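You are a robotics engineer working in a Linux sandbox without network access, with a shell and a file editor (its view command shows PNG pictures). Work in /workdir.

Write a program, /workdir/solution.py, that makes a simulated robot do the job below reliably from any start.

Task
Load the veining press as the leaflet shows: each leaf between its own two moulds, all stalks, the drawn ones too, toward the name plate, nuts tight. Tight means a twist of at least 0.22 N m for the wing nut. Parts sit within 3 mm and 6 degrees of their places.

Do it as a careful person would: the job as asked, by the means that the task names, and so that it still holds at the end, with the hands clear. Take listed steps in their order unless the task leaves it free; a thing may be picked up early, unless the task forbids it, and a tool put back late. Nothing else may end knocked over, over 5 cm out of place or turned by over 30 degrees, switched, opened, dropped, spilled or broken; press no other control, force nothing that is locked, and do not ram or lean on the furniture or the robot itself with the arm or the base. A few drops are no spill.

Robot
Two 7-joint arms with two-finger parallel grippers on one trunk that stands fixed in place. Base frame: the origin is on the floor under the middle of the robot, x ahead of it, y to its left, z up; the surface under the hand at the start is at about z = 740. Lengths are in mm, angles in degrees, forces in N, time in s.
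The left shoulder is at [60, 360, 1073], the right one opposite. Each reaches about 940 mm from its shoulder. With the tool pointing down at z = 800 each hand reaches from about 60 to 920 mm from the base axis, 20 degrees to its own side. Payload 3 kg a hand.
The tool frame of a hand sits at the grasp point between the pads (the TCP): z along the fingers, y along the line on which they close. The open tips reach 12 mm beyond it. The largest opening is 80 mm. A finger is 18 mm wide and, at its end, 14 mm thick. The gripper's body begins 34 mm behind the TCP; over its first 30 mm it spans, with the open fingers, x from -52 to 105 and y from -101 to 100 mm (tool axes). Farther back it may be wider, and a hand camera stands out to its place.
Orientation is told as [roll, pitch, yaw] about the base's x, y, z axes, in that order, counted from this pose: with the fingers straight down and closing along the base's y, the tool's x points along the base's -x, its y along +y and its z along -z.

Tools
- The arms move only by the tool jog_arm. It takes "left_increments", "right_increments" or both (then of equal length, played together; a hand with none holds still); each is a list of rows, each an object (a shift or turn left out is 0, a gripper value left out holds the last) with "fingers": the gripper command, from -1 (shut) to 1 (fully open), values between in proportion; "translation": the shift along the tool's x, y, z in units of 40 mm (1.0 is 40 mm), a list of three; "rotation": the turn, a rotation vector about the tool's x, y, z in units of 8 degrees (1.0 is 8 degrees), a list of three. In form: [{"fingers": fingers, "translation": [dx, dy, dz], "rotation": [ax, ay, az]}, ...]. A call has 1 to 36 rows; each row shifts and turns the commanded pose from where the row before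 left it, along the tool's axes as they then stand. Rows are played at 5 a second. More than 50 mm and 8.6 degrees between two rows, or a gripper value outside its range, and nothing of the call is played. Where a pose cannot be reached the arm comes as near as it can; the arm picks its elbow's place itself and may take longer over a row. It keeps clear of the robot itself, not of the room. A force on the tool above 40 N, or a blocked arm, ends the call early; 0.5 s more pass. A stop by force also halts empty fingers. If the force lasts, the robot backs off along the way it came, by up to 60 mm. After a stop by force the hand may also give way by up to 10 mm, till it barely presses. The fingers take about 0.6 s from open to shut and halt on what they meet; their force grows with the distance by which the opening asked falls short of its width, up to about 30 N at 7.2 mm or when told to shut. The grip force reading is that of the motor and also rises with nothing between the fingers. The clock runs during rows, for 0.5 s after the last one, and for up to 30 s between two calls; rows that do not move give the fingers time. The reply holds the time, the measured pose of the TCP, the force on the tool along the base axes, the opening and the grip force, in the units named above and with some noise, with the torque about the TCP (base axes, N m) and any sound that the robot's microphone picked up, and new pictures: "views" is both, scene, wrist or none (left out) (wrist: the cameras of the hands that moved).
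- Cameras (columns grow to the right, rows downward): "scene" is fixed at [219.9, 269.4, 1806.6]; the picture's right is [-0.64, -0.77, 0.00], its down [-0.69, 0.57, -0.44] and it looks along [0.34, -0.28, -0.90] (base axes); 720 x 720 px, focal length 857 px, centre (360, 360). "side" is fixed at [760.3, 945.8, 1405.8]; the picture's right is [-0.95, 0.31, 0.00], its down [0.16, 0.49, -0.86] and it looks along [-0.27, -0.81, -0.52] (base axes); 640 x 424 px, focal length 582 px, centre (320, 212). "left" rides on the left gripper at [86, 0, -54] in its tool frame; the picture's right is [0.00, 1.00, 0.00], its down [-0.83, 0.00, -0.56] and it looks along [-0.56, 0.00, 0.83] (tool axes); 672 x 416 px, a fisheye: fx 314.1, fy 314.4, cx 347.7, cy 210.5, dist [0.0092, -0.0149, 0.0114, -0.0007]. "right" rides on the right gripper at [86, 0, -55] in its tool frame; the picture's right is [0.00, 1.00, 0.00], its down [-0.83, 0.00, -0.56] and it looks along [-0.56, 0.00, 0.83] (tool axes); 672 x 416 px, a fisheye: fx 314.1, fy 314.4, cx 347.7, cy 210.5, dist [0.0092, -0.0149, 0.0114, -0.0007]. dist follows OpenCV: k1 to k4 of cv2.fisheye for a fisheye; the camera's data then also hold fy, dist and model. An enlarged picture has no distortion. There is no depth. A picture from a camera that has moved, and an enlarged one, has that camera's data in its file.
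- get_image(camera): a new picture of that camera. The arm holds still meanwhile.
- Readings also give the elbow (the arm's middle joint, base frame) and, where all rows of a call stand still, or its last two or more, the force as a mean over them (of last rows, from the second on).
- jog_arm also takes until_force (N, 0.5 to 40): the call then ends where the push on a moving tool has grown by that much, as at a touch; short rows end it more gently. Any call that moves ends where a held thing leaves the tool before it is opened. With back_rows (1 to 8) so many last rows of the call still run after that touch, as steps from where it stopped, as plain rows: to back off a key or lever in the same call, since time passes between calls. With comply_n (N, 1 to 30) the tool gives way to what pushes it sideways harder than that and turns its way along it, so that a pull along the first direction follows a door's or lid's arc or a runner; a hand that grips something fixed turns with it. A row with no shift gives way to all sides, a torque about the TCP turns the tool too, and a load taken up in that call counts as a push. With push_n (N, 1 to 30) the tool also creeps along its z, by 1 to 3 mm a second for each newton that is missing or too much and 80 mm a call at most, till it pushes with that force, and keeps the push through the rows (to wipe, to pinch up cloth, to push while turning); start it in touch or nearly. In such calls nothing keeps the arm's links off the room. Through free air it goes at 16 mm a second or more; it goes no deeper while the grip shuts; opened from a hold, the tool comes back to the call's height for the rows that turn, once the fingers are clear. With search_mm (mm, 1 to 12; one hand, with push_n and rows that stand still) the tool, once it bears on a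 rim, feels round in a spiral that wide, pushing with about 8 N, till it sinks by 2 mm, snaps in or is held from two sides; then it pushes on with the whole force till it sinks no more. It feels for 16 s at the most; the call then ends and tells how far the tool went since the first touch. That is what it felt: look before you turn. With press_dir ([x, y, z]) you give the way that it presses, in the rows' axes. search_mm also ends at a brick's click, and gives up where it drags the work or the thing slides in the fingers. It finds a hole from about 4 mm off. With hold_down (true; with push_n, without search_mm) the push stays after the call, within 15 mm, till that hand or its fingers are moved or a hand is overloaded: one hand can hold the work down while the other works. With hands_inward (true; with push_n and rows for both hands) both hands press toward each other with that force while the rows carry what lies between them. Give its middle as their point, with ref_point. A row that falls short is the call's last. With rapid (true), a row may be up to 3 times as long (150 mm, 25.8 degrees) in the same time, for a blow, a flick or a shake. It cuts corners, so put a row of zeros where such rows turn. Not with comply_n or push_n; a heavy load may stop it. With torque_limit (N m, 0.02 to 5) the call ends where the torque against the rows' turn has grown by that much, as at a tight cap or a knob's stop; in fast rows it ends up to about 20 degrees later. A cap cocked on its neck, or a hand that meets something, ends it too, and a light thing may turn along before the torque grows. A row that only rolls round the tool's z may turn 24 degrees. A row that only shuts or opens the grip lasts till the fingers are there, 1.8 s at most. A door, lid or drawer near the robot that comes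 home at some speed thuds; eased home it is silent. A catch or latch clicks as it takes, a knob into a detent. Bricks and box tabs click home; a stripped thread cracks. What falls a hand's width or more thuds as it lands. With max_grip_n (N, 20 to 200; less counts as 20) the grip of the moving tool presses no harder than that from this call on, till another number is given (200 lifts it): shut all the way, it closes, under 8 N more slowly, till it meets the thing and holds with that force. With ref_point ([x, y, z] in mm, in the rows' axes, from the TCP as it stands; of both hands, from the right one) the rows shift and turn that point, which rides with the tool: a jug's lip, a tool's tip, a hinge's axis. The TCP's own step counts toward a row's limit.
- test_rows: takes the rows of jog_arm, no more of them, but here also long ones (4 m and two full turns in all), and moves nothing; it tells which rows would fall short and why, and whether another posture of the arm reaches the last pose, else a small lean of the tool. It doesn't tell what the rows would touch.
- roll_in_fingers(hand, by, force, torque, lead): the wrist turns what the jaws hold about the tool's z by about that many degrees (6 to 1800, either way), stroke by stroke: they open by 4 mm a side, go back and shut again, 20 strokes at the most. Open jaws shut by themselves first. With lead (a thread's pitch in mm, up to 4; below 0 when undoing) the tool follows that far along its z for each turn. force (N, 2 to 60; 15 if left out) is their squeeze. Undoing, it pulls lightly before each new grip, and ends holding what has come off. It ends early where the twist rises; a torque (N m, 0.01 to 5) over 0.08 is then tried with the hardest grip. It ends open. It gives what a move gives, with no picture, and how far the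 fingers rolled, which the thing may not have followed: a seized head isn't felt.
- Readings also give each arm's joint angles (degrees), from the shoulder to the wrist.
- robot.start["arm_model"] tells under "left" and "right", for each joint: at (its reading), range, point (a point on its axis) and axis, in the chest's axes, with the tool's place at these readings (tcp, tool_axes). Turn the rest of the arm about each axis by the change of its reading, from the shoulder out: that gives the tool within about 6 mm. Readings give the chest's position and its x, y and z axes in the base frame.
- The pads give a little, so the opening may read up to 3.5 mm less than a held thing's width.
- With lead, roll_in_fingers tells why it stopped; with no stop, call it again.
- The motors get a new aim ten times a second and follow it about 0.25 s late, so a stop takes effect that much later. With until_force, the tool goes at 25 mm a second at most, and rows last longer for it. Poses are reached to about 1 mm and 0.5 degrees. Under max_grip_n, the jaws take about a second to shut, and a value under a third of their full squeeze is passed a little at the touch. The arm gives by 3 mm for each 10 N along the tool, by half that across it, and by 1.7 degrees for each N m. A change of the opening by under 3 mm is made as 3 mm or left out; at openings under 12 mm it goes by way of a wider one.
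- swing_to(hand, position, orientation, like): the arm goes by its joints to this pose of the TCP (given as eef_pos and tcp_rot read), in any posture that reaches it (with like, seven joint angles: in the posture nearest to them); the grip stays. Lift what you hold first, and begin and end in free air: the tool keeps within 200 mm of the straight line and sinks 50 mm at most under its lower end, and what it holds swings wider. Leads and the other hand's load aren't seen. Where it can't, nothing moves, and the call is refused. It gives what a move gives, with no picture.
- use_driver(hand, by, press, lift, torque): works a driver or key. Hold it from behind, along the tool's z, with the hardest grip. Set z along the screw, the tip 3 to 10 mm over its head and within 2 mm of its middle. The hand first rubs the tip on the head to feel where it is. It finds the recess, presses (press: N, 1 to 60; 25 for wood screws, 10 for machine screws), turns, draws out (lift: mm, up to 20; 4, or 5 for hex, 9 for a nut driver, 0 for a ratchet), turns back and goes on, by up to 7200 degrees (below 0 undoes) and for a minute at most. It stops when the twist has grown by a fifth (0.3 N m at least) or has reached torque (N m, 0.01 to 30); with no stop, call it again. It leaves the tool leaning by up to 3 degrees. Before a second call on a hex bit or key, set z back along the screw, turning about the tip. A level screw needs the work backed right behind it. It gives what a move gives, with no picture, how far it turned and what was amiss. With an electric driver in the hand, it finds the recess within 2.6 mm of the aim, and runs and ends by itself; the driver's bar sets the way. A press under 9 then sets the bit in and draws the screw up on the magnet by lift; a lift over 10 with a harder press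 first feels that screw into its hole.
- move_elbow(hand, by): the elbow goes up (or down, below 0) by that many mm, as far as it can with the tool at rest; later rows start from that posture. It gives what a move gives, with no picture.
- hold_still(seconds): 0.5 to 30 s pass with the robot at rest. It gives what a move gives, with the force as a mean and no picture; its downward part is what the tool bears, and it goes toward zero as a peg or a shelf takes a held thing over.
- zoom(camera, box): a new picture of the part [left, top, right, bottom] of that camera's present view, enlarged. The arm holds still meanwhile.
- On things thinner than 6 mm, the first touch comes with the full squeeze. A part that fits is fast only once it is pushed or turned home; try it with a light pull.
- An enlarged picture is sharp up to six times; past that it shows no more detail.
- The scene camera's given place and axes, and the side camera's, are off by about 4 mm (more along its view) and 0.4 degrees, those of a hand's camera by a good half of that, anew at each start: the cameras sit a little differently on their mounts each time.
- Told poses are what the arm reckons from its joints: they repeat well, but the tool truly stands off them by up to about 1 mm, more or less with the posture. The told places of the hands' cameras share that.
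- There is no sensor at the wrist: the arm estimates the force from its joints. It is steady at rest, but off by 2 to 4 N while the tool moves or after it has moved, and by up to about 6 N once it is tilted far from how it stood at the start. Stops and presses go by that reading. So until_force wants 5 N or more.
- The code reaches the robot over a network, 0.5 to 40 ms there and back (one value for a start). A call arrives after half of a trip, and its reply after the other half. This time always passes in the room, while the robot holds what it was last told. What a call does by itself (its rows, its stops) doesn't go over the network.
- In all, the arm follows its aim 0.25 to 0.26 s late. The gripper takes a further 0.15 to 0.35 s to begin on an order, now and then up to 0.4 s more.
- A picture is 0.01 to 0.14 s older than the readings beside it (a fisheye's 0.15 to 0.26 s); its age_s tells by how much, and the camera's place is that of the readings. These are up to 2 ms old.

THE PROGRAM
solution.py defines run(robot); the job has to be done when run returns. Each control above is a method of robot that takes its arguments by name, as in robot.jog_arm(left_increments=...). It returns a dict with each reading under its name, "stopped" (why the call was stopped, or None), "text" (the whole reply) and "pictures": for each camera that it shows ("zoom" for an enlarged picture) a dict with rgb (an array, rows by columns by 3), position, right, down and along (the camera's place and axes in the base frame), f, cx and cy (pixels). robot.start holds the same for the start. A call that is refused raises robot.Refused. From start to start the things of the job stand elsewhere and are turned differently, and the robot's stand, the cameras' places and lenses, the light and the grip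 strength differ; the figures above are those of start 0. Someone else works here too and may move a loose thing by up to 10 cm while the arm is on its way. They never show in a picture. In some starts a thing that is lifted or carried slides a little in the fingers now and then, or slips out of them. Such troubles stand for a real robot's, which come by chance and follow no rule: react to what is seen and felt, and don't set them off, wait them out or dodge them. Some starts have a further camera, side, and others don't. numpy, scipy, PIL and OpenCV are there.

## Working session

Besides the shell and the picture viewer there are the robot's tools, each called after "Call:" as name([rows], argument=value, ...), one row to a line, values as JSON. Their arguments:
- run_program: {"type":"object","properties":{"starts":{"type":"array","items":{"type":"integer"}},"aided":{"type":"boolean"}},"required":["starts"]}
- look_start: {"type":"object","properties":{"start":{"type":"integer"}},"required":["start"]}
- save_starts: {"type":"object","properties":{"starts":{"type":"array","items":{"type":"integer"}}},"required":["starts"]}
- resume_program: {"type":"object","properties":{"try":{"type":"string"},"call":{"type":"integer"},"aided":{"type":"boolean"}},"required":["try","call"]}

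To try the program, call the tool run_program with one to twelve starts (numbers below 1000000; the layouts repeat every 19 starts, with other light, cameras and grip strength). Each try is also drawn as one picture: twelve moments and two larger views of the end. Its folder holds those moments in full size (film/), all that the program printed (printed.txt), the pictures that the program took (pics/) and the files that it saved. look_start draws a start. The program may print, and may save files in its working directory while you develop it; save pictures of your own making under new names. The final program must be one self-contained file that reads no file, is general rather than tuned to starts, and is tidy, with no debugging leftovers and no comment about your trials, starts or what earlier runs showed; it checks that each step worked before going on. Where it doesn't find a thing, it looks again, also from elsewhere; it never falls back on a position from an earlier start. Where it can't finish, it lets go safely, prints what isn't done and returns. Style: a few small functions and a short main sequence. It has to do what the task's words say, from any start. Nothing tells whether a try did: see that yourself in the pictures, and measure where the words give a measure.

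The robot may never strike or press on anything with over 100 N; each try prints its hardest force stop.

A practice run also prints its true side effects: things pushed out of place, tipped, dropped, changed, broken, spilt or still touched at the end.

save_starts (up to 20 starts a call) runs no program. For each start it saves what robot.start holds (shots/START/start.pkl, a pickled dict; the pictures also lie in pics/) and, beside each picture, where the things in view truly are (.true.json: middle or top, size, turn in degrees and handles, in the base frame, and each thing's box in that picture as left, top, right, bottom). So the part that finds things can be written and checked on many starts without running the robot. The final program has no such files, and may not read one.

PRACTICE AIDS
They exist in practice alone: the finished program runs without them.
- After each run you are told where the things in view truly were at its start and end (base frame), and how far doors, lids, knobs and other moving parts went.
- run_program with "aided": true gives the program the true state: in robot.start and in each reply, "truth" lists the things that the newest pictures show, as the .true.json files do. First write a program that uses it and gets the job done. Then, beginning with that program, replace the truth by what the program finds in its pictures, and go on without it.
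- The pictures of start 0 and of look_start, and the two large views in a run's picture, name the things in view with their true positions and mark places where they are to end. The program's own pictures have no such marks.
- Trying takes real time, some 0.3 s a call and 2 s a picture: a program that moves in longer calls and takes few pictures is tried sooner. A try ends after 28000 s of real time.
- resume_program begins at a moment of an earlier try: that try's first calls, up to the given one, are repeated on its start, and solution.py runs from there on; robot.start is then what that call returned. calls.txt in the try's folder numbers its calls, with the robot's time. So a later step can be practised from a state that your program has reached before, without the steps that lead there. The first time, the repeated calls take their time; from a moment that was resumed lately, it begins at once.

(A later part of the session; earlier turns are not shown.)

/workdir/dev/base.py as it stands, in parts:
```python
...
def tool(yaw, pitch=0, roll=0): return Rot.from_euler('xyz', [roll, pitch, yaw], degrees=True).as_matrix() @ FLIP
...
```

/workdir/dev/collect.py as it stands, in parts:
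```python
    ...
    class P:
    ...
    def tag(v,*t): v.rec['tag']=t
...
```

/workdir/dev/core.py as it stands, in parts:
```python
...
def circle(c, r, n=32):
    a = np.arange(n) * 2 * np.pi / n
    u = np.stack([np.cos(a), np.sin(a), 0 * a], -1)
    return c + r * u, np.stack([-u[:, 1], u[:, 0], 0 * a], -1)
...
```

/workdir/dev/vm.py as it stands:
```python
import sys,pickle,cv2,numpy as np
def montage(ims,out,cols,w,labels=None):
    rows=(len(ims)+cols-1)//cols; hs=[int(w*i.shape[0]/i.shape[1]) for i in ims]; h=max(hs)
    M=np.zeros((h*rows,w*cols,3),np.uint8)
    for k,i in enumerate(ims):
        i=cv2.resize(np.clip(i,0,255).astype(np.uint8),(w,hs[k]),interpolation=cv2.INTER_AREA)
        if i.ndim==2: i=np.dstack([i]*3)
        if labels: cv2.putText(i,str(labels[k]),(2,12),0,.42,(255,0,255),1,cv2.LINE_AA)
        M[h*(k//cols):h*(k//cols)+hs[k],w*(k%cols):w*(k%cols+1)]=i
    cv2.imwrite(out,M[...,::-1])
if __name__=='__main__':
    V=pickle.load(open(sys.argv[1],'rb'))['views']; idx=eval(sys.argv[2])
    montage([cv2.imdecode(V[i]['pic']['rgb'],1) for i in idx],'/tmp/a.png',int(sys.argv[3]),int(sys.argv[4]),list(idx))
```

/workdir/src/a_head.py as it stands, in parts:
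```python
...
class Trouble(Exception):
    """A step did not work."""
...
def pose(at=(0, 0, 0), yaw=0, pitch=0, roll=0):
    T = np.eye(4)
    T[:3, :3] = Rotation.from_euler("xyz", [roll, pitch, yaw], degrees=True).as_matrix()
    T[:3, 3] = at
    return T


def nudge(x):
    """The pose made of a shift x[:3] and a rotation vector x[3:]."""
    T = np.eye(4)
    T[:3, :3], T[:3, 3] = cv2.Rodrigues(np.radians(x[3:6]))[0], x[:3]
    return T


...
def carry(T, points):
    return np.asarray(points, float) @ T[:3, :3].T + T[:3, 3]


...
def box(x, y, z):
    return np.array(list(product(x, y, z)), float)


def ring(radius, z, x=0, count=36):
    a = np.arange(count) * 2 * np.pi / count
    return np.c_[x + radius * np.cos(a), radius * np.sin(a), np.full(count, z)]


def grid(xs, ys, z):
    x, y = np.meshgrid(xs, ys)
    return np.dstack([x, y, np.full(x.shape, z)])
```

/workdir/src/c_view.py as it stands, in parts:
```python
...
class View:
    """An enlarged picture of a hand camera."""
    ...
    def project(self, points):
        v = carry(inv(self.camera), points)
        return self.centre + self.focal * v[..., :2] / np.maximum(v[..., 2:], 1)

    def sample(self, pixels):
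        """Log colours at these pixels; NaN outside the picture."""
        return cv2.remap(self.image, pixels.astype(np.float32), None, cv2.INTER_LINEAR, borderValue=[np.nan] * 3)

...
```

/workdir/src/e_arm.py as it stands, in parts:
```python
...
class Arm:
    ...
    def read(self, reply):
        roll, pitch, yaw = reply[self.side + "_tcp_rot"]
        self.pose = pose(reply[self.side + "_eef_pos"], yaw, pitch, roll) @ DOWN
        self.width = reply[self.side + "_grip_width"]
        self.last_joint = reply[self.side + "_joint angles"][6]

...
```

```bash
cd /workdir; cat > src/b_parts.py <<'E'

# ---------------------------------------------------------------- the things

TABLE = 740.0             # height of the table top
STUD_X, STUD_TOP, THREAD_END = 52.0, 98.5, 86.0
BASE_TOP, BAR_TOP = 18.0, 90.0
PITCH = 1.25              # of the thread
CARRY = TABLE + 145       # height of the tool between places
WRIST_MIDDLE = -45        # middle of the last joint's range


@dataclass
class Part:
    name: str
    solids: list          # convex pieces, each given by its corners
    colour: str
    rims: list = field(default_factory=list)      # holes and other round edges on top

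    @property
    def corners(self):
        return np.vstack(self.solids)


def slab(length, width, height, bevel=0.0):
    half = np.array([length, width, height]) / 2
    return np.vstack([box(*np.outer(half - bevel + bevel * axis, (-1, 1))) for axis in np.eye(3)]) + [0, 0, half[2]]


def disc(radius, low, high, x=0):
    return np.vstack([ring(radius, low, x), ring(radius, high, x)])


def plate(name, width, height, colour):
    return Part(name, [slab(138, width, height, 0.4)], colour, [ring(4.65, height, x) for x in (-STUD_X, STUD_X)])


def leaf(kind, half_outline):
    blade = [(side * x, y, 0) for y, x in [(-22, 0), *half_outline, (22, 0)] for side in (-1, 1)]
    stalk = carry(pose(roll=90), disc(2.5, 38, 62))
    wire = carry(pose(roll=90), disc(1, 20, 39))
    return Part(f"{kind} leaf", [np.array(blade, float), stalk, wire], kind)


def wing(side):
    outline = [(6, 3.5), (11, 4.5), (19.5, 12.5), (20, 18), (17.5, 22), (12.5, 22), (6, 10)]
    return np.array([(side * x, y, z) for x, z in outline for y in (-1.75, 1.75)])


BASE = Part("base", [slab(170, 90, BASE_TOP, 1.2)], "dark green", [ring(3, STUD_TOP, x) for x in (-STUD_X, STUD_X)])
MOULDS = {colour: plate(f"{colour} mould", 56, 10, colour) for colour in ("blue", "yellow", "red")}
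LEAVES = {"blue": leaf("rose", [(-17.6, 9), (-8.5, 15.7), (0.5, 16.6), (11.8, 12), (18.6, 6)]),
          "yellow": leaf("round", [(-18.3, 12), (-9.8, 20), (1.2, 22), (13.4, 18.2), (20.4, 10.3)]),
          "red": leaf("willow", [(-15.7, 5.6), (-8, 8.2), (0.5, 8.7), (9.6, 7), (17, 4)])}
BAR = plate("press bar", 32, 12, "steel")
CORK = Part("cork block", [slab(215, 46, 14, 0.5)], "wood")
WASHER = Part("washer", [disc(11, 0, 2)], "steel", [ring(4.3, 2)])
NUT = Part("wing nut", [disc(7.5, 0, 10), wing(-1), wing(1)], "brass", [ring(4.2, 10)])


def fingers(opening):
    """The two fingers in the tool frame, as convex pieces."""
    return [np.vstack([box((-half, half), (side * opening / 2, side * (opening / 2 + thick)), (z,))
                       for half, thick, z in ((9, 14, 12), (11, 26, -34))]) for side in (-1, 1)]

E
cat > src/d_see.py <<'E'

# ---------------------------------------------------------------- measuring by edges

def hull_of(pixels):
    return cv2.convexHull(pixels.astype(np.float32), returnPoints=False)[:, 0]


def covered(pixels, corners, margin):
    """Which pixels lie in the convex hull of the corners, grown by the margin."""
    a = corners[hull_of(corners)]
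    side = np.roll(a, -1, 0) - a
    outward = side[:, ::-1] * [1, -1] / (norm(side, axis=1, keepdims=True) + 1e-9)
    return (pixels @ outward.T - (a * outward).sum(1)).max(1) < margin


def outline(view, part, T, blockers):
    """Points on the part's visible edges and the edges' directions, in the part's frame."""
    seen = [view.project(carry(T, solid)) for solid in part.solids]
    hiding = [view.project(solid) for solid in view.fingers + blockers]
    loops = [(solid[hull_of(s)], [o for o in seen if o is not s]) for solid, s in zip(part.solids, seen)]
    spacing = np.ptp(part.corners, axis=0).max() / 60
    found = []
    for loop, others in loops + [(rim, []) for rim in part.rims]:
        sides = zip(loop, np.roll(loop, -1, 0) - loop)
        edge = np.array([[*(a + side * (k + 0.5) / count), *(side / norm(side))] for a, side in sides
                         for count in [int(norm(side) / spacing) + 1] for k in range(count)])
        pixels = view.project(carry(T, edge[:, :3]))
        keep = covered(pixels, box((0, view.image.shape[1]), (0, view.image.shape[0]), (0,))[:, :2], -6)
        for corners in others + hiding:
            keep &= ~covered(pixels, corners, 4)
        found.append(edge[keep])
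    return np.hsplit(np.vstack(found), 2)


def match_edges(view, part, T, reach, blockers):
    """For each point of the outline the strongest edge within reach: where, across what, how strong."""
    points, along = outline(view, part, T, blockers)
    if len(points) < 12:
        raise Trouble(f"the {part.name} is out of view")
    pixels = view.project(carry(T, points))
    tangent = view.project(carry(T, points + 0.1 * along)) - pixels
    across = tangent[:, ::-1] * [1, -1] / (norm(tangent, axis=1, keepdims=True) + 1e-9)
    scale = view.focal / carry(inv(view.camera) @ T, points)[:, 2:]
    offsets = np.linspace(-reach, reach, 41)
    probes = pixels[:, None] + (across * scale)[:, None] * offsets[:, None]
    contrast = np.nan_to_num(norm(view.sample(probes + across[:, None]) - view.sample(probes - across[:, None]), axis=2))
    weighed = (np.minimum(contrast, 0.25) + 0.2 * contrast) * np.exp(-0.5 * (offsets / reach) ** 2)
    best, row = weighed.argmax(1), np.arange(len(points))
    near = abs(offsets - offsets[best, None]) * scale < 3
    weight = (contrast * near) ** 4 + 1e-12 * near
    shift = (weight * offsets).sum(1) / weight.sum(1)
    return points, pixels + across * scale * shift[:, None], across / scale, contrast[row, best]


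def misses(view, T, matches):
    points, pixels, across, _ = matches
    return ((view.project(carry(T, points)) - pixels) * across).sum(1)


def fit(views, part, guess, slack, reaches=(5, 3, 1.5, 0.8), blockers=()):
    """Moves the model onto the pictures' edges; returns its pose and the share of its outline that fits."""
    x = np.zeros(6)
    for reach in reaches:
        found = [match_edges(view, part, guess @ nudge(x), reach, list(blockers)) for view in views]
        strong = np.concatenate([m[3] for m in found]) > EDGE

        def residuals(x):
            T = guess @ nudge(x)
            return np.concatenate([misses(view, T, m) for view, m in zip(views, found)])

        x = least_squares(lambda x: np.r_[residuals(x)[strong] / reach, 0.5 * x / slack], x,
                          loss="cauchy", f_scale=0.25, max_nfev=15).x
    return guess @ nudge(x), np.mean(strong & (abs(residuals(x)) < 0.45))

E
cat > dev/off.py <<'E'
import sys,pickle,glob,types,time
sys.path.insert(0,'/workdir/dev')
import numpy as np
from vm import montage
np.set_printoptions(precision=2,suppress=True,linewidth=170)
import os
for f in sorted(glob.glob('/workdir/src/[a-d]*.py')): exec(compile(open(f).read(),f,'exec'))
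EDGE=globals().get('EDGE',.05)
def load(path):
    D=pickle.load(open(path,'rb')); arms={s:types.SimpleNamespace(side=s,mount_error=np.eye(4),table_colour=np.zeros(3)) for s in('left','right')}; V=[]
    for r in D['views']:
        a=arms[r['side']]; a.pose,a.width=r['pose'],r['width']; p=dict(r['pic']); p['rgb']=cv2.imdecode(p['rgb'],1)
        v=View(a,p); v.rgb=p['rgb']; v.tag=r.get('tag',('',)); v.tool=r['pose']; v.rec=r; V.append(v)
    for a in arms.values():
        S=[v for v in V if v.arm is a and v.tag[0]=='survey']
        if S: a.table_colour=np.nanmedian(np.concatenate([v.sample(v.project(grid(np.arange(350,760,5),v.tool[1,3]+np.arange(-220,220,5),740))).reshape(-1,3) for v in S]),0)
    return V,D.get('truth'),arms
def tpose(t):
    if 'leaf' in t['name']: return pose(t['centre'],t['yaw'])@pose((0,20,0))
    return pose((*t['centre'][:2],t['foot_top_z'][0]),t['yaw'])
def overlay(v,part,T,blockers=()):
    im=v.rgb.copy()
    try:
        m=match_edges(v,part,T,.8,list(blockers)); r=misses(v,T,m)
        for q,ok in zip(v.project(carry(T,m[0])),(abs(r)<.45)&(m[3]>EDGE)): cv2.circle(im,tuple(int(x*8) for x in q),12,(0,255,0) if ok else (255,0,0),-1,cv2.LINE_AA,3)
    except Trouble: pass
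    return im
SETS=sorted(glob.glob('/workdir/runs/019_*/views.pkl')+glob.glob('/workdir/runs/020_*/views.pkl'))
E
cat > dev/t_cal.py <<'E'
from off import *
out={}
for path in SETS:
    V,truth,arms=load(path); b=[t for t in truth if 'base' in t['name']][0]; B0=tpose(b)
    for side,a in arms.items():
        vs=[v for v in V if v.arm is a and v.tag[0]=='cal']; t0=time.time()
        Ts=[fit([v],BASE,B0,np.array([20,20,5,1,1,5]),(10,6,3,1.5)) for v in vs]
        x=np.zeros(12); P=[T for T,q in Ts]
        for reach in (1.5,1,.8):
            found=[match_edges(v,BASE,T,reach,[]) for v,T in zip(vs,P)]
            def res(x):
                a.mount_error=nudge(x[:6]); return np.concatenate([misses(v,B0@nudge(x[6:]),m)[m[3]>EDGE] for v,m in zip(vs,found)])
            x=least_squares(res,x,loss='soft_l1',f_scale=.2).x; r=res(x); P=[B0@nudge(x[6:])]*len(vs)
        out[path,side]=x[:6]
        print(path[18:29],side[0],np.array([q for T,q in Ts]),'cal',x[:6],'base',x[6:],'med %.2f in %.2f t %.1f'%(np.median(abs(r)),np.mean(abs(r)<.45),time.time()-t0))
    if path==SETS[0]: montage([overlay(v,BASE,P[0]) for v in vs],'/tmp/a.png',3,600)
pickle.dump(out,open('/workdir/dev/cal2.pkl','wb'))
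E
cd dev; python3 t_cal.py
```

```text
start20/vie l [0.82 0.73 0.87 0.99 0.65 0.79] cal [ 2.3  -0.53 -8.87  0.04  0.1  -0.19] base [-1.11 -0.26  1.73 -0.08  0.25  0.26] med 0.22 in 0.81 t 0.3
start20/vie r [0.85 0.74 0.99 0.96 0.97 0.78] cal [-3.52 -0.58  0.28  0.14  0.58 -0.3 ] base [-1.01 -0.82  0.48  0.17  0.29  0.55] med 0.29 in 0.72 t 0.3
start21/vie l [0.76 0.77 0.88 0.9  0.57 0.92] cal [ 0.04  1.44 -1.36 -0.18  0.36 -0.58] base [-0.36 -0.47  1.05  0.07 -0.16  0.52] med 0.20 in 0.80 t 0.3
start21/vie r [0.77 0.76 0.95 0.56 0.6  0.78] cal [ 0.1  -3.31 -2.52  0.05  0.44 -0.37] base [-0.75 -0.57 -0.93 -0.1   0.05  0.54] med 0.27 in 0.71 t 0.3
start22/vie l [0.83 0.95 0.99 0.98 0.94 0.86] cal [-0.42  0.71 -3.86 -0.33 -0.34  0.39] base [ 0.18 -0.92  1.01 -0.1   0.36 -0.58] med 0.25 in 0.75 t 0.3
start22/vie r [0.76 0.74 0.99 0.98 0.82 0.82] cal [-0.49 -0.27  0.49 -0.01  0.55 -0.12] base [ 0.27  0.03 -0.95  0.02  0.03 -0.08] med 0.21 in 0.80 t 0.3
start25/vie l [0.88 0.96 0.96 0.97 0.58 0.89] cal [ 4.38 -1.02 -3.77 -0.07 -0.06 -0.45] base [ 0.22 -0.39  0.02  0.11  0.26  0.65] med 0.25 in 0.79 t 0.3
start25/vie r [0.82 0.79 0.94 0.94 0.95 0.93] cal [-0.56  0.57 -0.43 -0.07  0.16  0.3 ] base [ 0.09 -0.5  -1.98  0.1   0.04  0.06] med 0.27 in 0.77 t 0.3
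start26/vie l [0.81 0.69 0.95 0.97 0.92 0.83] cal [-0.72 -2.13 -1.67 -0.02  0.1   0.09] base [-0.   -0.39 -0.44  0.03 -0.13  0.39] med 0.20 in 0.76 t 0.3
start26/vie r [0.83 0.68 0.91 0.98 0.69 0.47] cal [ 2.8  -0.02 -3.16 -0.4  -0.28  0.63] base [-0.01 -1.74 -0.96  0.   -0.   -0.17] med 0.42 in 0.56 t 0.3
start27/vie l [0.79 0.75 0.92 0.86 0.66 0.83] cal [ 4.47 -1.73 -0.35 -0.06 -0.21  0.13] base [-0.41  0.25 -0.77 -0.16  0.01 -0.46] med 0.25 in 0.72 t 0.3
start27/vie r [0.82 0.76 0.84 0.55 0.73 0.79] cal [ 1.56 -2.12 -1.57  0.11 -0.23 -0.13] base [-0.4  -0.21 -1.2   0.15 -0.04 -0.13] med 0.34 in 0.65 t 0.3
start28/vie l [0.83 0.7  0.91 0.85 0.75 0.87] cal [-2.11  0.02  1.11 -0.25  0.11  0.43] base [ 0.04 -0.85  0.41  0.03 -0.04 -0.34] med 0.33 in 0.63 t 0.3
start28/vie r [0.83 0.67 0.93 0.89 0.73 0.86] cal [-2.83  0.69 -4.48 -0.12 -0.09  0.24] base [ 0.45 -0.12  0.57 -0.13  0.16 -0.37] med 0.19 in 0.81 t 0.3
start30/vie l [0.88 0.88 0.79 0.88 0.57 0.82] cal [-1.28 -1.78  0.18 -0.07  0.66  0.01] base [-0.35 -1.06 -0.34 -0.1  -0.   -0.35] med 0.29 in 0.70 t 0.3
start30/vie r [0.86 0.71 0.86 0.9  0.72 0.89] cal [ 0.2   1.67 -1.66 -0.04  0.05  0.18] base [ 0.69 -0.47 -0.87 -0.1  -0.09 -0.47] med 0.37 in 0.63 t 0.3
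start32/vie l [0.72 0.69 0.89 0.97 0.59 0.85] cal [ 1.34 -3.32  0.22  0.12 -0.27  0.13] base [ 0.12 -1.3  -2.12 -0.1   0.22  0.04] med 0.24 in 0.75 t 0.3
start32/vie r [0.88 0.79 0.91 0.98 0.74 0.72] cal [-4.06 -3.04 -2.57 -0.41  0.22 -0.24] base [ 0.14 -0.14 -0.62  0.24 -0.09  0.76] med 0.26 in 0.72 t 0.3
start33/vie l [0.73 0.65 0.64 0.93 0.82 0.88] cal [ 1.76 -2.6   2.47 -0.22 -0.07  0.26] base [ 1.34 -1.06 -2.12 -0.08 -0.01  0.5 ] med 0.24 in 0.74 t 0.3
start33/vie r [0.89 0.81 0.85 0.97 0.66 0.72] cal [-0.16 -1.27  2.63  0.12 -0.    0.09] base [-0.21  0.02 -0.75  0.11 -0.03  0.52] med 0.33 in 0.65 t 0.3
start34/vie l [0.86 0.86 0.92 0.88 0.6  0.71] cal [ 1.53 -0.6   1.08 -0.22 -0.56  0.48] base [-0.74  0.28 -1.01  0.04 -0.02 -0.57] med 0.26 in 0.76 t 0.3
start34/vie r [0.69 0.72 0.85 0.9  0.64 0.9 ] cal [ 0.02 -0.8   1.56  0.18  0.24 -0.08] base [-0.47 -0.29 -0.34 -0.04  0.09  0.34] med 0.24 in 0.71 t 0.3
start36/vie l [0.84 0.66 0.85 0.88 0.73 0.83] cal [-0.58 -2.73 -2.27  0.02  0.18  0.01] base [-0.09 -0.5  -0.71  0.01 -0.1  -0.44] med 0.30 in 0.72 t 0.3
start36/vie r [0.88 0.7  0.9  0.87 0.48 0.88] cal [ 1.77  2.56 -4.05  0.08 -0.19  0.15] base [ 0.78 -0.63  0.06 -0.02 -0.   -0.42] med 0.21 in 0.81 t 0.3
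start38/vie l [0.79 0.73 0.68 0.95 0.72 0.81] cal [ 0.92 -2.21  2.01  0.13 -0.    0.09] base [ 0.75 -0.11 -2.36  0.11 -0.06 -0.13] med 0.35 in 0.60 t 0.3
start38/vie r [0.79 0.71 0.91 0.93 0.75 0.86] cal [-0.02 -2.08 -0.79  0.04 -0.11  0.1 ] base [-0.18 -0.24  0.14 -0.04 -0.09 -0.05] med 0.19 in 0.81 t 0.3
```

```bash
cd /workdir/dev; cat > t_shape.py <<'E'
from off import *
cals=pickle.load(open('cal2.pkl','rb'))
def base(s): return Part("base", [slab(170+s[0], 90+s[1], 18+s[2], 1.2+s[3])], "dark green", [ring(3+s[4], 98.5+s[5], x) for x in (-52, 52)])
res_all=[]
for path in SETS[:8]:
    V,truth,arms=load(path); b=[t for t in truth if 'base' in t['name']][0]; B0=tpose(b)
    for side,a in arms.items():
        vs=[v for v in V if v.arm is a and v.tag[0]=='cal']; a.mount_error=nudge(cals[path,side])
        P=[fit([v],BASE,B0,np.array([20,20,5,1,1,5]),(4,2,1))[0] for v in vs]
        found=[match_edges(v,BASE,T,.8,[]) for v,T in zip(vs,P)]
        def warp(p,s):
            p=p.copy(); st=p[:,2]>50; top=(p[:,2]>9)&~st; bot=p[:,2]<9
            p[~st,0]*=1+s[0]/85; p[~st,1]*=1+s[1]/45; p[top,2]+=s[2]; p[bot,2]+=s[3]; p[st,2]+=s[4]
            c=np.sign(p[st,:1])*[52,0]; p[st,:2]=c+(p[st,:2]-c)*(1+s[5]/3); return p
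        def res(x):
            a.mount_error=nudge(x[:6]); return np.concatenate([misses(v,B0@nudge(x[6:12]),(warp(m[0],x[12:]),*m[1:]))[m[3]>EDGE] for v,m in zip(vs,found)]+[[x[14]*10]])
        x=least_squares(res,np.zeros(18),loss='soft_l1',f_scale=.2).x; r=res(x)
        T=B0@nudge(x[6:12])
        print(path[18:29],side[0],'cal',x[:6],'base',x[6:12],'shape',x[12:],'med %.2f'%np.median(abs(r)),np.array([np.median(abs(misses(v,T,(warp(m[0],x[12:]),*m[1:])))) for v,m in zip(vs,found)]))
E
python3 t_shape.py
```

```text
start20/vie l cal [ 2.09  0.28 -8.67  0.22  0.15 -0.2 ] base [-1.11 -0.22  1.37 -0.05  0.25  0.29] shape [0.1  0.01 0.   1.02 0.6  0.1 ] med 0.21 [0.18 0.15 0.45 0.36 0.23 0.09]
start20/vie r cal [-3.14 -0.42  1.73  0.24  0.47 -0.26] base [-0.9  -0.88 -0.45  0.07  0.39  0.44] shape [-0.19 -0.06 -0.    2.09  0.15  0.03] med 0.23 [0.29 0.25 0.07 0.3  0.33 0.15]
start21/vie l cal [ 0.47  1.47  0.33 -0.07  0.26 -0.5 ] base [-0.24 -0.43 -0.04 -0.   -0.04  0.4 ] shape [-0.18 -0.07  0.    1.92  0.03  0.06] med 0.16 [0.08 0.14 0.27 0.18 0.27 0.08]
start21/vie r cal [ 0.42 -3.41 -1.44  0.03  0.33 -0.31] base [-0.95 -0.47 -1.05 -0.03  0.02  0.42] shape [-0.25 -0.36 -0.    0.04 -0.4   0.03] med 0.34 [0.09 0.22 0.63 0.42 0.39 0.31]
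start22/vie l cal [ 0.05  0.38 -2.24 -0.37 -0.47  0.45] base [ 0.04 -0.98  1.01 -0.08  0.31 -0.65] shape [-0.56 -0.36  0.    0.42 -1.19  0.06] med 0.26 [0.21 0.17 0.54 0.18 0.4  0.24]
start22/vie r cal [-0.2   0.02  1.1   0.01  0.48 -0.09] base [ 0.36  0.11 -0.61  0.01  0.09 -0.14] shape [-0.29 -0.24 -0.    1.19 -0.28  0.02] med 0.14 [0.11 0.12 0.13 0.45 0.36 0.1 ]
start25/vie l cal [ 3.89  0.23 -3.41  0.22  0.04 -0.47] base [ 0.19 -0.27 -0.95  0.14  0.12  0.75] shape [ 0.36  0.25 -0.    2.72  1.06  0.07] med 0.22 [0.34 0.22 0.22 0.11 0.45 0.18]
start25/vie r cal [-1.14 -0.68 -3.23 -0.68  0.19  0.46] base [ 0.33 -0.53  1.37  0.16 -0.27 -0.07] shape [-0.05 -0.36  0.   -3.12 -0.99  0.07] med 0.48 [0.34 0.19 0.59 0.45 1.72 0.3 ]
start26/vie l cal [-0.22 -2.21 -0.24 -0.07 -0.04  0.24] base [ 0.19 -0.25 -0.02  0.01 -0.05  0.21] shape [-0.48 -0.45  0.    0.98 -0.87  0.  ] med 0.15 [0.11 0.12 0.17 0.31 0.3  0.09]
start26/vie r cal [ 3.26 -0.01 -0.67 -0.3  -0.44  0.71] base [-0.3  -1.77 -1.9  -0.03 -0.07 -0.34] shape [-0.38 -0.25  0.    2.24 -0.11  0.05] med 0.30 [0.16 0.34 0.55 0.43 0.41 0.2 ]
start27/vie l cal [ 4.68 -1.55  0.82 -0.01 -0.29  0.2 ] base [-0.26  0.3  -0.92 -0.16  0.04 -0.57] shape [-0.35 -0.22  0.    1.89 -0.25  0.09] med 0.16 [0.09 0.13 0.62 0.36 0.16 0.1 ]
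start27/vie r cal [ 1.82 -2.24  0.23  0.14 -0.36 -0.09] base [-0.47 -0.11 -1.36  0.09 -0.19 -0.19] shape [-0.56 -0.51  0.    1.6  -0.56  0.05] med 0.24 [0.26 0.14 0.34 0.31 0.29 0.19]
start28/vie l cal [-2.06  0.6   0.97 -0.11  0.11  0.38] base [ 0.   -0.92 -0.   -0.04  0.05 -0.27] shape [0.44 0.01 0.   0.38 0.49 0.1 ] med 0.25 [0.15 0.15 1.05 0.54 0.46 0.18]
start28/vie r cal [-1.95 -0.14 -2.46 -0.29 -0.32  0.45] base [ 0.22 -0.35  0.78 -0.14  0.11 -0.66] shape [-0.69 -0.46 -0.    1.06 -1.35  0.12] med 0.18 [0.16 0.33 0.19 0.2  0.16 0.12]
start30/vie l cal [-0.55 -1.55  1.71 -0.1   0.43  0.32] base [ 0.   -0.93  0.96 -0.21  0.04 -0.78] shape [-1.21 -0.95 -0.   -0.85 -1.58  0.12] med 0.26 [0.14 0.23 0.32 0.63 0.34 0.21]
start30/vie r cal [ 0.68  1.83 -0.12  0.02 -0.1   0.16] base [ 0.38 -0.41 -1.44  0.02 -0.13 -0.52] shape [-0.19 -0.26  0.    2.01 -0.07  0.09] med 0.23 [0.22 0.16 0.54 0.2  0.27 0.15]
```

View /tmp/a.png

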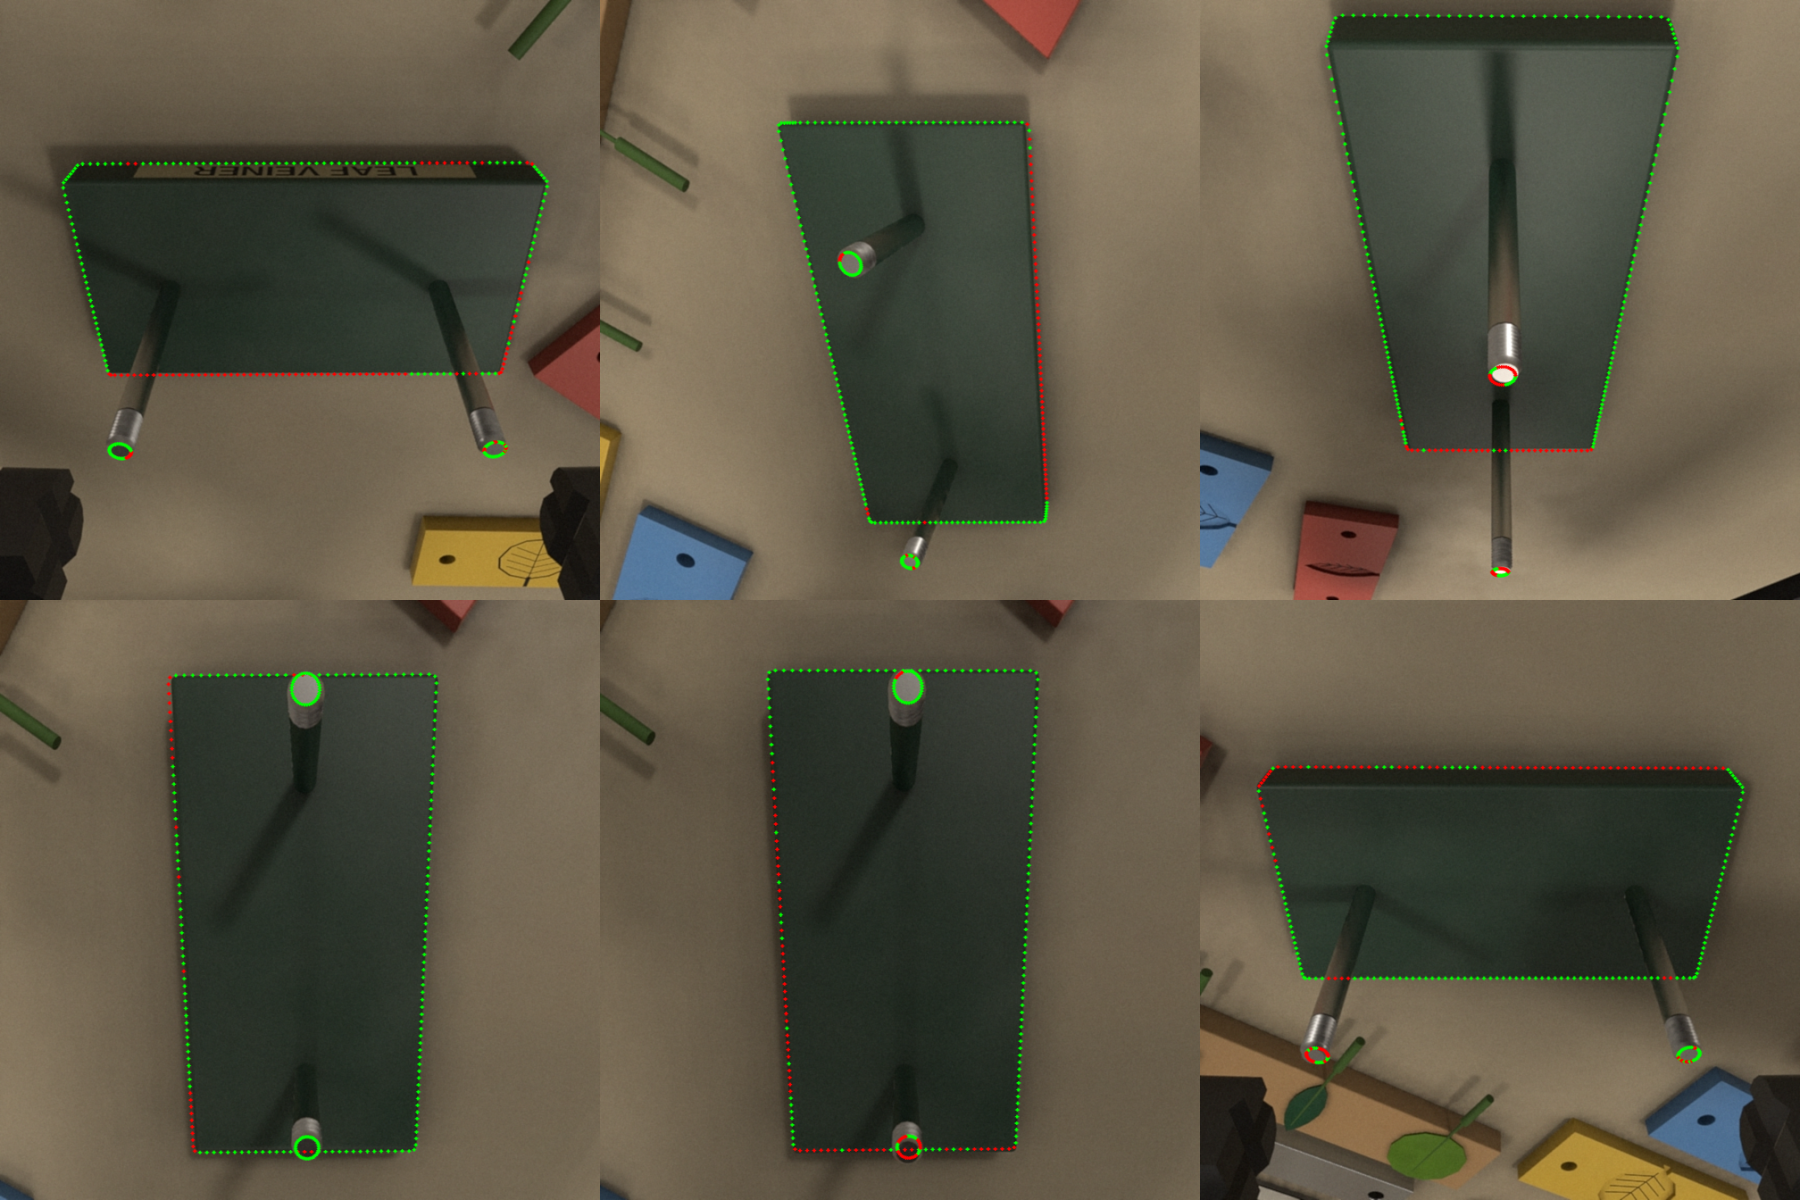

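```bash
cd /workdir; ls; ls src dev; cat src/a_head.py src/b_parts.py src/c_view.py
```

```text
dev
pics
runs
shots
solution.py
src
start0
t1.py
t2.py
dev:
base.py
c1.py
c2.py
c3.py
cal2.pkl
cals.pkl
collect.py
core.py
g1.py
lay.py
mont.py
off.py
pm.py
t_cal.py
t_shape.py
vm.py

src:
a_head.py
b_parts.py
c_view.py
d_see.py
e_arm.py
"""Loads the veining press: six moulds with three leaves between them, the bar, washers and nuts.

Poses are 4 x 4 matrices in the base frame, in mm and degrees. A part's own frame lies in the middle
of its underside, x along its length; stalks and the name plate are on its -y side.
"""
from dataclasses import dataclass, field
from itertools import product

import cv2
import numpy as np
from numpy.linalg import inv, norm
from scipy.optimize import least_squares, minimize
from scipy.spatial.transform import Rotation


class Trouble(Exception):
    """A step did not work."""


# ---------------------------------------------------------------- geometry

DOWN = np.diag([-1.0, 1.0, -1.0, 1.0])


def pose(at=(0, 0, 0), yaw=0, pitch=0, roll=0):
    T = np.eye(4)
    T[:3, :3] = Rotation.from_euler("xyz", [roll, pitch, yaw], degrees=True).as_matrix()
    T[:3, 3] = at
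    return T


def nudge(x):
    """The pose made of a shift x[:3] and a rotation vector x[3:]."""
    T = np.eye(4)
    T[:3, :3], T[:3, 3] = cv2.Rodrigues(np.radians(x[3:6]))[0], x[:3]
    return T


def step_between(A, B):
    """The shift and rotation vector that lead from A to B, in A's axes."""
    D = inv(A) @ B
    return np.r_[D[:3, 3], Rotation.from_matrix(D[:3, :3]).as_rotvec(degrees=True)]


def carry(T, points):
    return np.asarray(points, float) @ T[:3, :3].T + T[:3, 3]


def raised(T, by):
    return pose((0, 0, by)) @ T


def at_height(T, z):
    return raised(T, z - T[2, 3])


def bearing(v):
    return np.degrees(np.arctan2(v[1], v[0]))


def yaw_of(T):
    return bearing(T[:, 1]) - 90


def tilt_of(T):
    return np.degrees(np.arccos(np.clip(T[2, 2], -1, 1)))


def wrap(angle, middle=0):
    return (angle - middle + 180) % 360 - 180 + middle


def box(x, y, z):
    return np.array(list(product(x, y, z)), float)


def ring(radius, z, x=0, count=36):
    a = np.arange(count) * 2 * np.pi / count
    return np.c_[x + radius * np.cos(a), radius * np.sin(a), np.full(count, z)]


def grid(xs, ys, z):
    x, y = np.meshgrid(xs, ys)
    return np.dstack([x, y, np.full(x.shape, z)])


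# ---------------------------------------------------------------- the things

TABLE = 740.0             # height of the table top
STUD_X, STUD_TOP, THREAD_END = 52.0, 98.5, 86.0
BASE_TOP, BAR_TOP = 18.0, 90.0
PITCH = 1.25              # of the thread
CARRY = TABLE + 145       # height of the tool between places
WRIST_MIDDLE = -45        # middle of the last joint's range


@dataclass
class Part:
    name: str
    solids: list          # convex pieces, each given by its corners
    colour: str
    rims: list = field(default_factory=list)      # holes and other round edges on top

    @property
    def corners(self):
        return np.vstack(self.solids)


def slab(length, width, height, bevel=0.0):
    half = np.array([length, width, height]) / 2
    return np.vstack([box(*np.outer(half - bevel + bevel * axis, (-1, 1))) for axis in np.eye(3)]) + [0, 0, half[2]]


def disc(radius, low, high, x=0):
    return np.vstack([ring(radius, low, x), ring(radius, high, x)])


def plate(name, width, height, colour):
    return Part(name, [slab(138, width, height, 0.4)], colour, [ring(4.65, height, x) for x in (-STUD_X, STUD_X)])


def leaf(kind, half_outline):
    blade = [(side * x, y, 0) for y, x in [(-22, 0), *half_outline, (22, 0)] for side in (-1, 1)]
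    stalk = carry(pose(roll=90), disc(2.5, 38, 62))
    wire = carry(pose(roll=90), disc(1, 20, 39))
    return Part(f"{kind} leaf", [np.array(blade, float), stalk, wire], kind)


def wing(side):
    outline = [(6, 3.5), (11, 4.5), (19.5, 12.5), (20, 18), (17.5, 22), (12.5, 22), (6, 10)]
    return np.array([(side * x, y, z) for x, z in outline for y in (-1.75, 1.75)])


BASE = Part("base", [slab(170, 90, BASE_TOP, 1.2)], "dark green", [ring(3, STUD_TOP, x) for x in (-STUD_X, STUD_X)])
MOULDS = {colour: plate(f"{colour} mould", 56, 10, colour) for colour in ("blue", "yellow", "red")}
LEAVES = {"blue": leaf("rose", [(-17.6, 9), (-8.5, 15.7), (0.5, 16.6), (11.8, 12), (18.6, 6)]),
          "yellow": leaf("round", [(-18.3, 12), (-9.8, 20), (1.2, 22), (13.4, 18.2), (20.4, 10.3)]),
          "red": leaf("willow", [(-15.7, 5.6), (-8, 8.2), (0.5, 8.7), (9.6, 7), (17, 4)])}
BAR = plate("press bar", 32, 12, "steel")
CORK = Part("cork block", [slab(215, 46, 14, 0.5)], "wood")
WASHER = Part("washer", [disc(11, 0, 2)], "steel", [ring(4.3, 2)])
NUT = Part("wing nut", [disc(7.5, 0, 10), wing(-1), wing(1)], "brass", [ring(4.2, 10)])


def fingers(opening):
    """The two fingers in the tool frame, as convex pieces."""
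    return [np.vstack([box((-half, half), (side * opening / 2, side * (opening / 2 + thick)), (z,))
                       for half, thick, z in ((9, 14, 12), (11, 26, -34))]) for side in (-1, 1)]


# ---------------------------------------------------------------- pictures

def camera_pose(picture):
    T = np.eye(4)
    T[:3] = np.transpose([picture[k] for k in ("right", "down", "along", "position")])
    return T


class View:
    """An enlarged picture of a hand camera."""

    def __init__(self, arm, picture):
        self.arm, self.told = arm, camera_pose(picture)
        self.focal, self.centre = picture["f"], np.array([picture["cx"], picture["cy"]]) - 0.5
        self.image = cv2.GaussianBlur(np.log(picture["rgb"].astype(np.float32) + 12), (0, 0), 1)
        self.fingers = [carry(arm.pose, f) for f in fingers(arm.width)]

    @property
    def camera(self):
        return self.told @ self.arm.mount_error

    def project(self, points):
        v = carry(inv(self.camera), points)
        return self.centre + self.focal * v[..., :2] / np.maximum(v[..., 2:], 1)

    def sample(self, pixels):
        """Log colours at these pixels; NaN outside the picture."""
        return cv2.remap(self.image, pixels.astype(np.float32), None, cv2.INTER_LINEAR, borderValue=[np.nan] * 3)

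    def tint(self, points):
        """Redness, yellowness and brightness at these points, counted from the table's."""
        r, g, b = np.moveaxis(self.sample(self.project(points)) - self.arm.table_colour, -1, 0)
        return np.dstack([r - g, g - b, (r + g + b) / 3])
```

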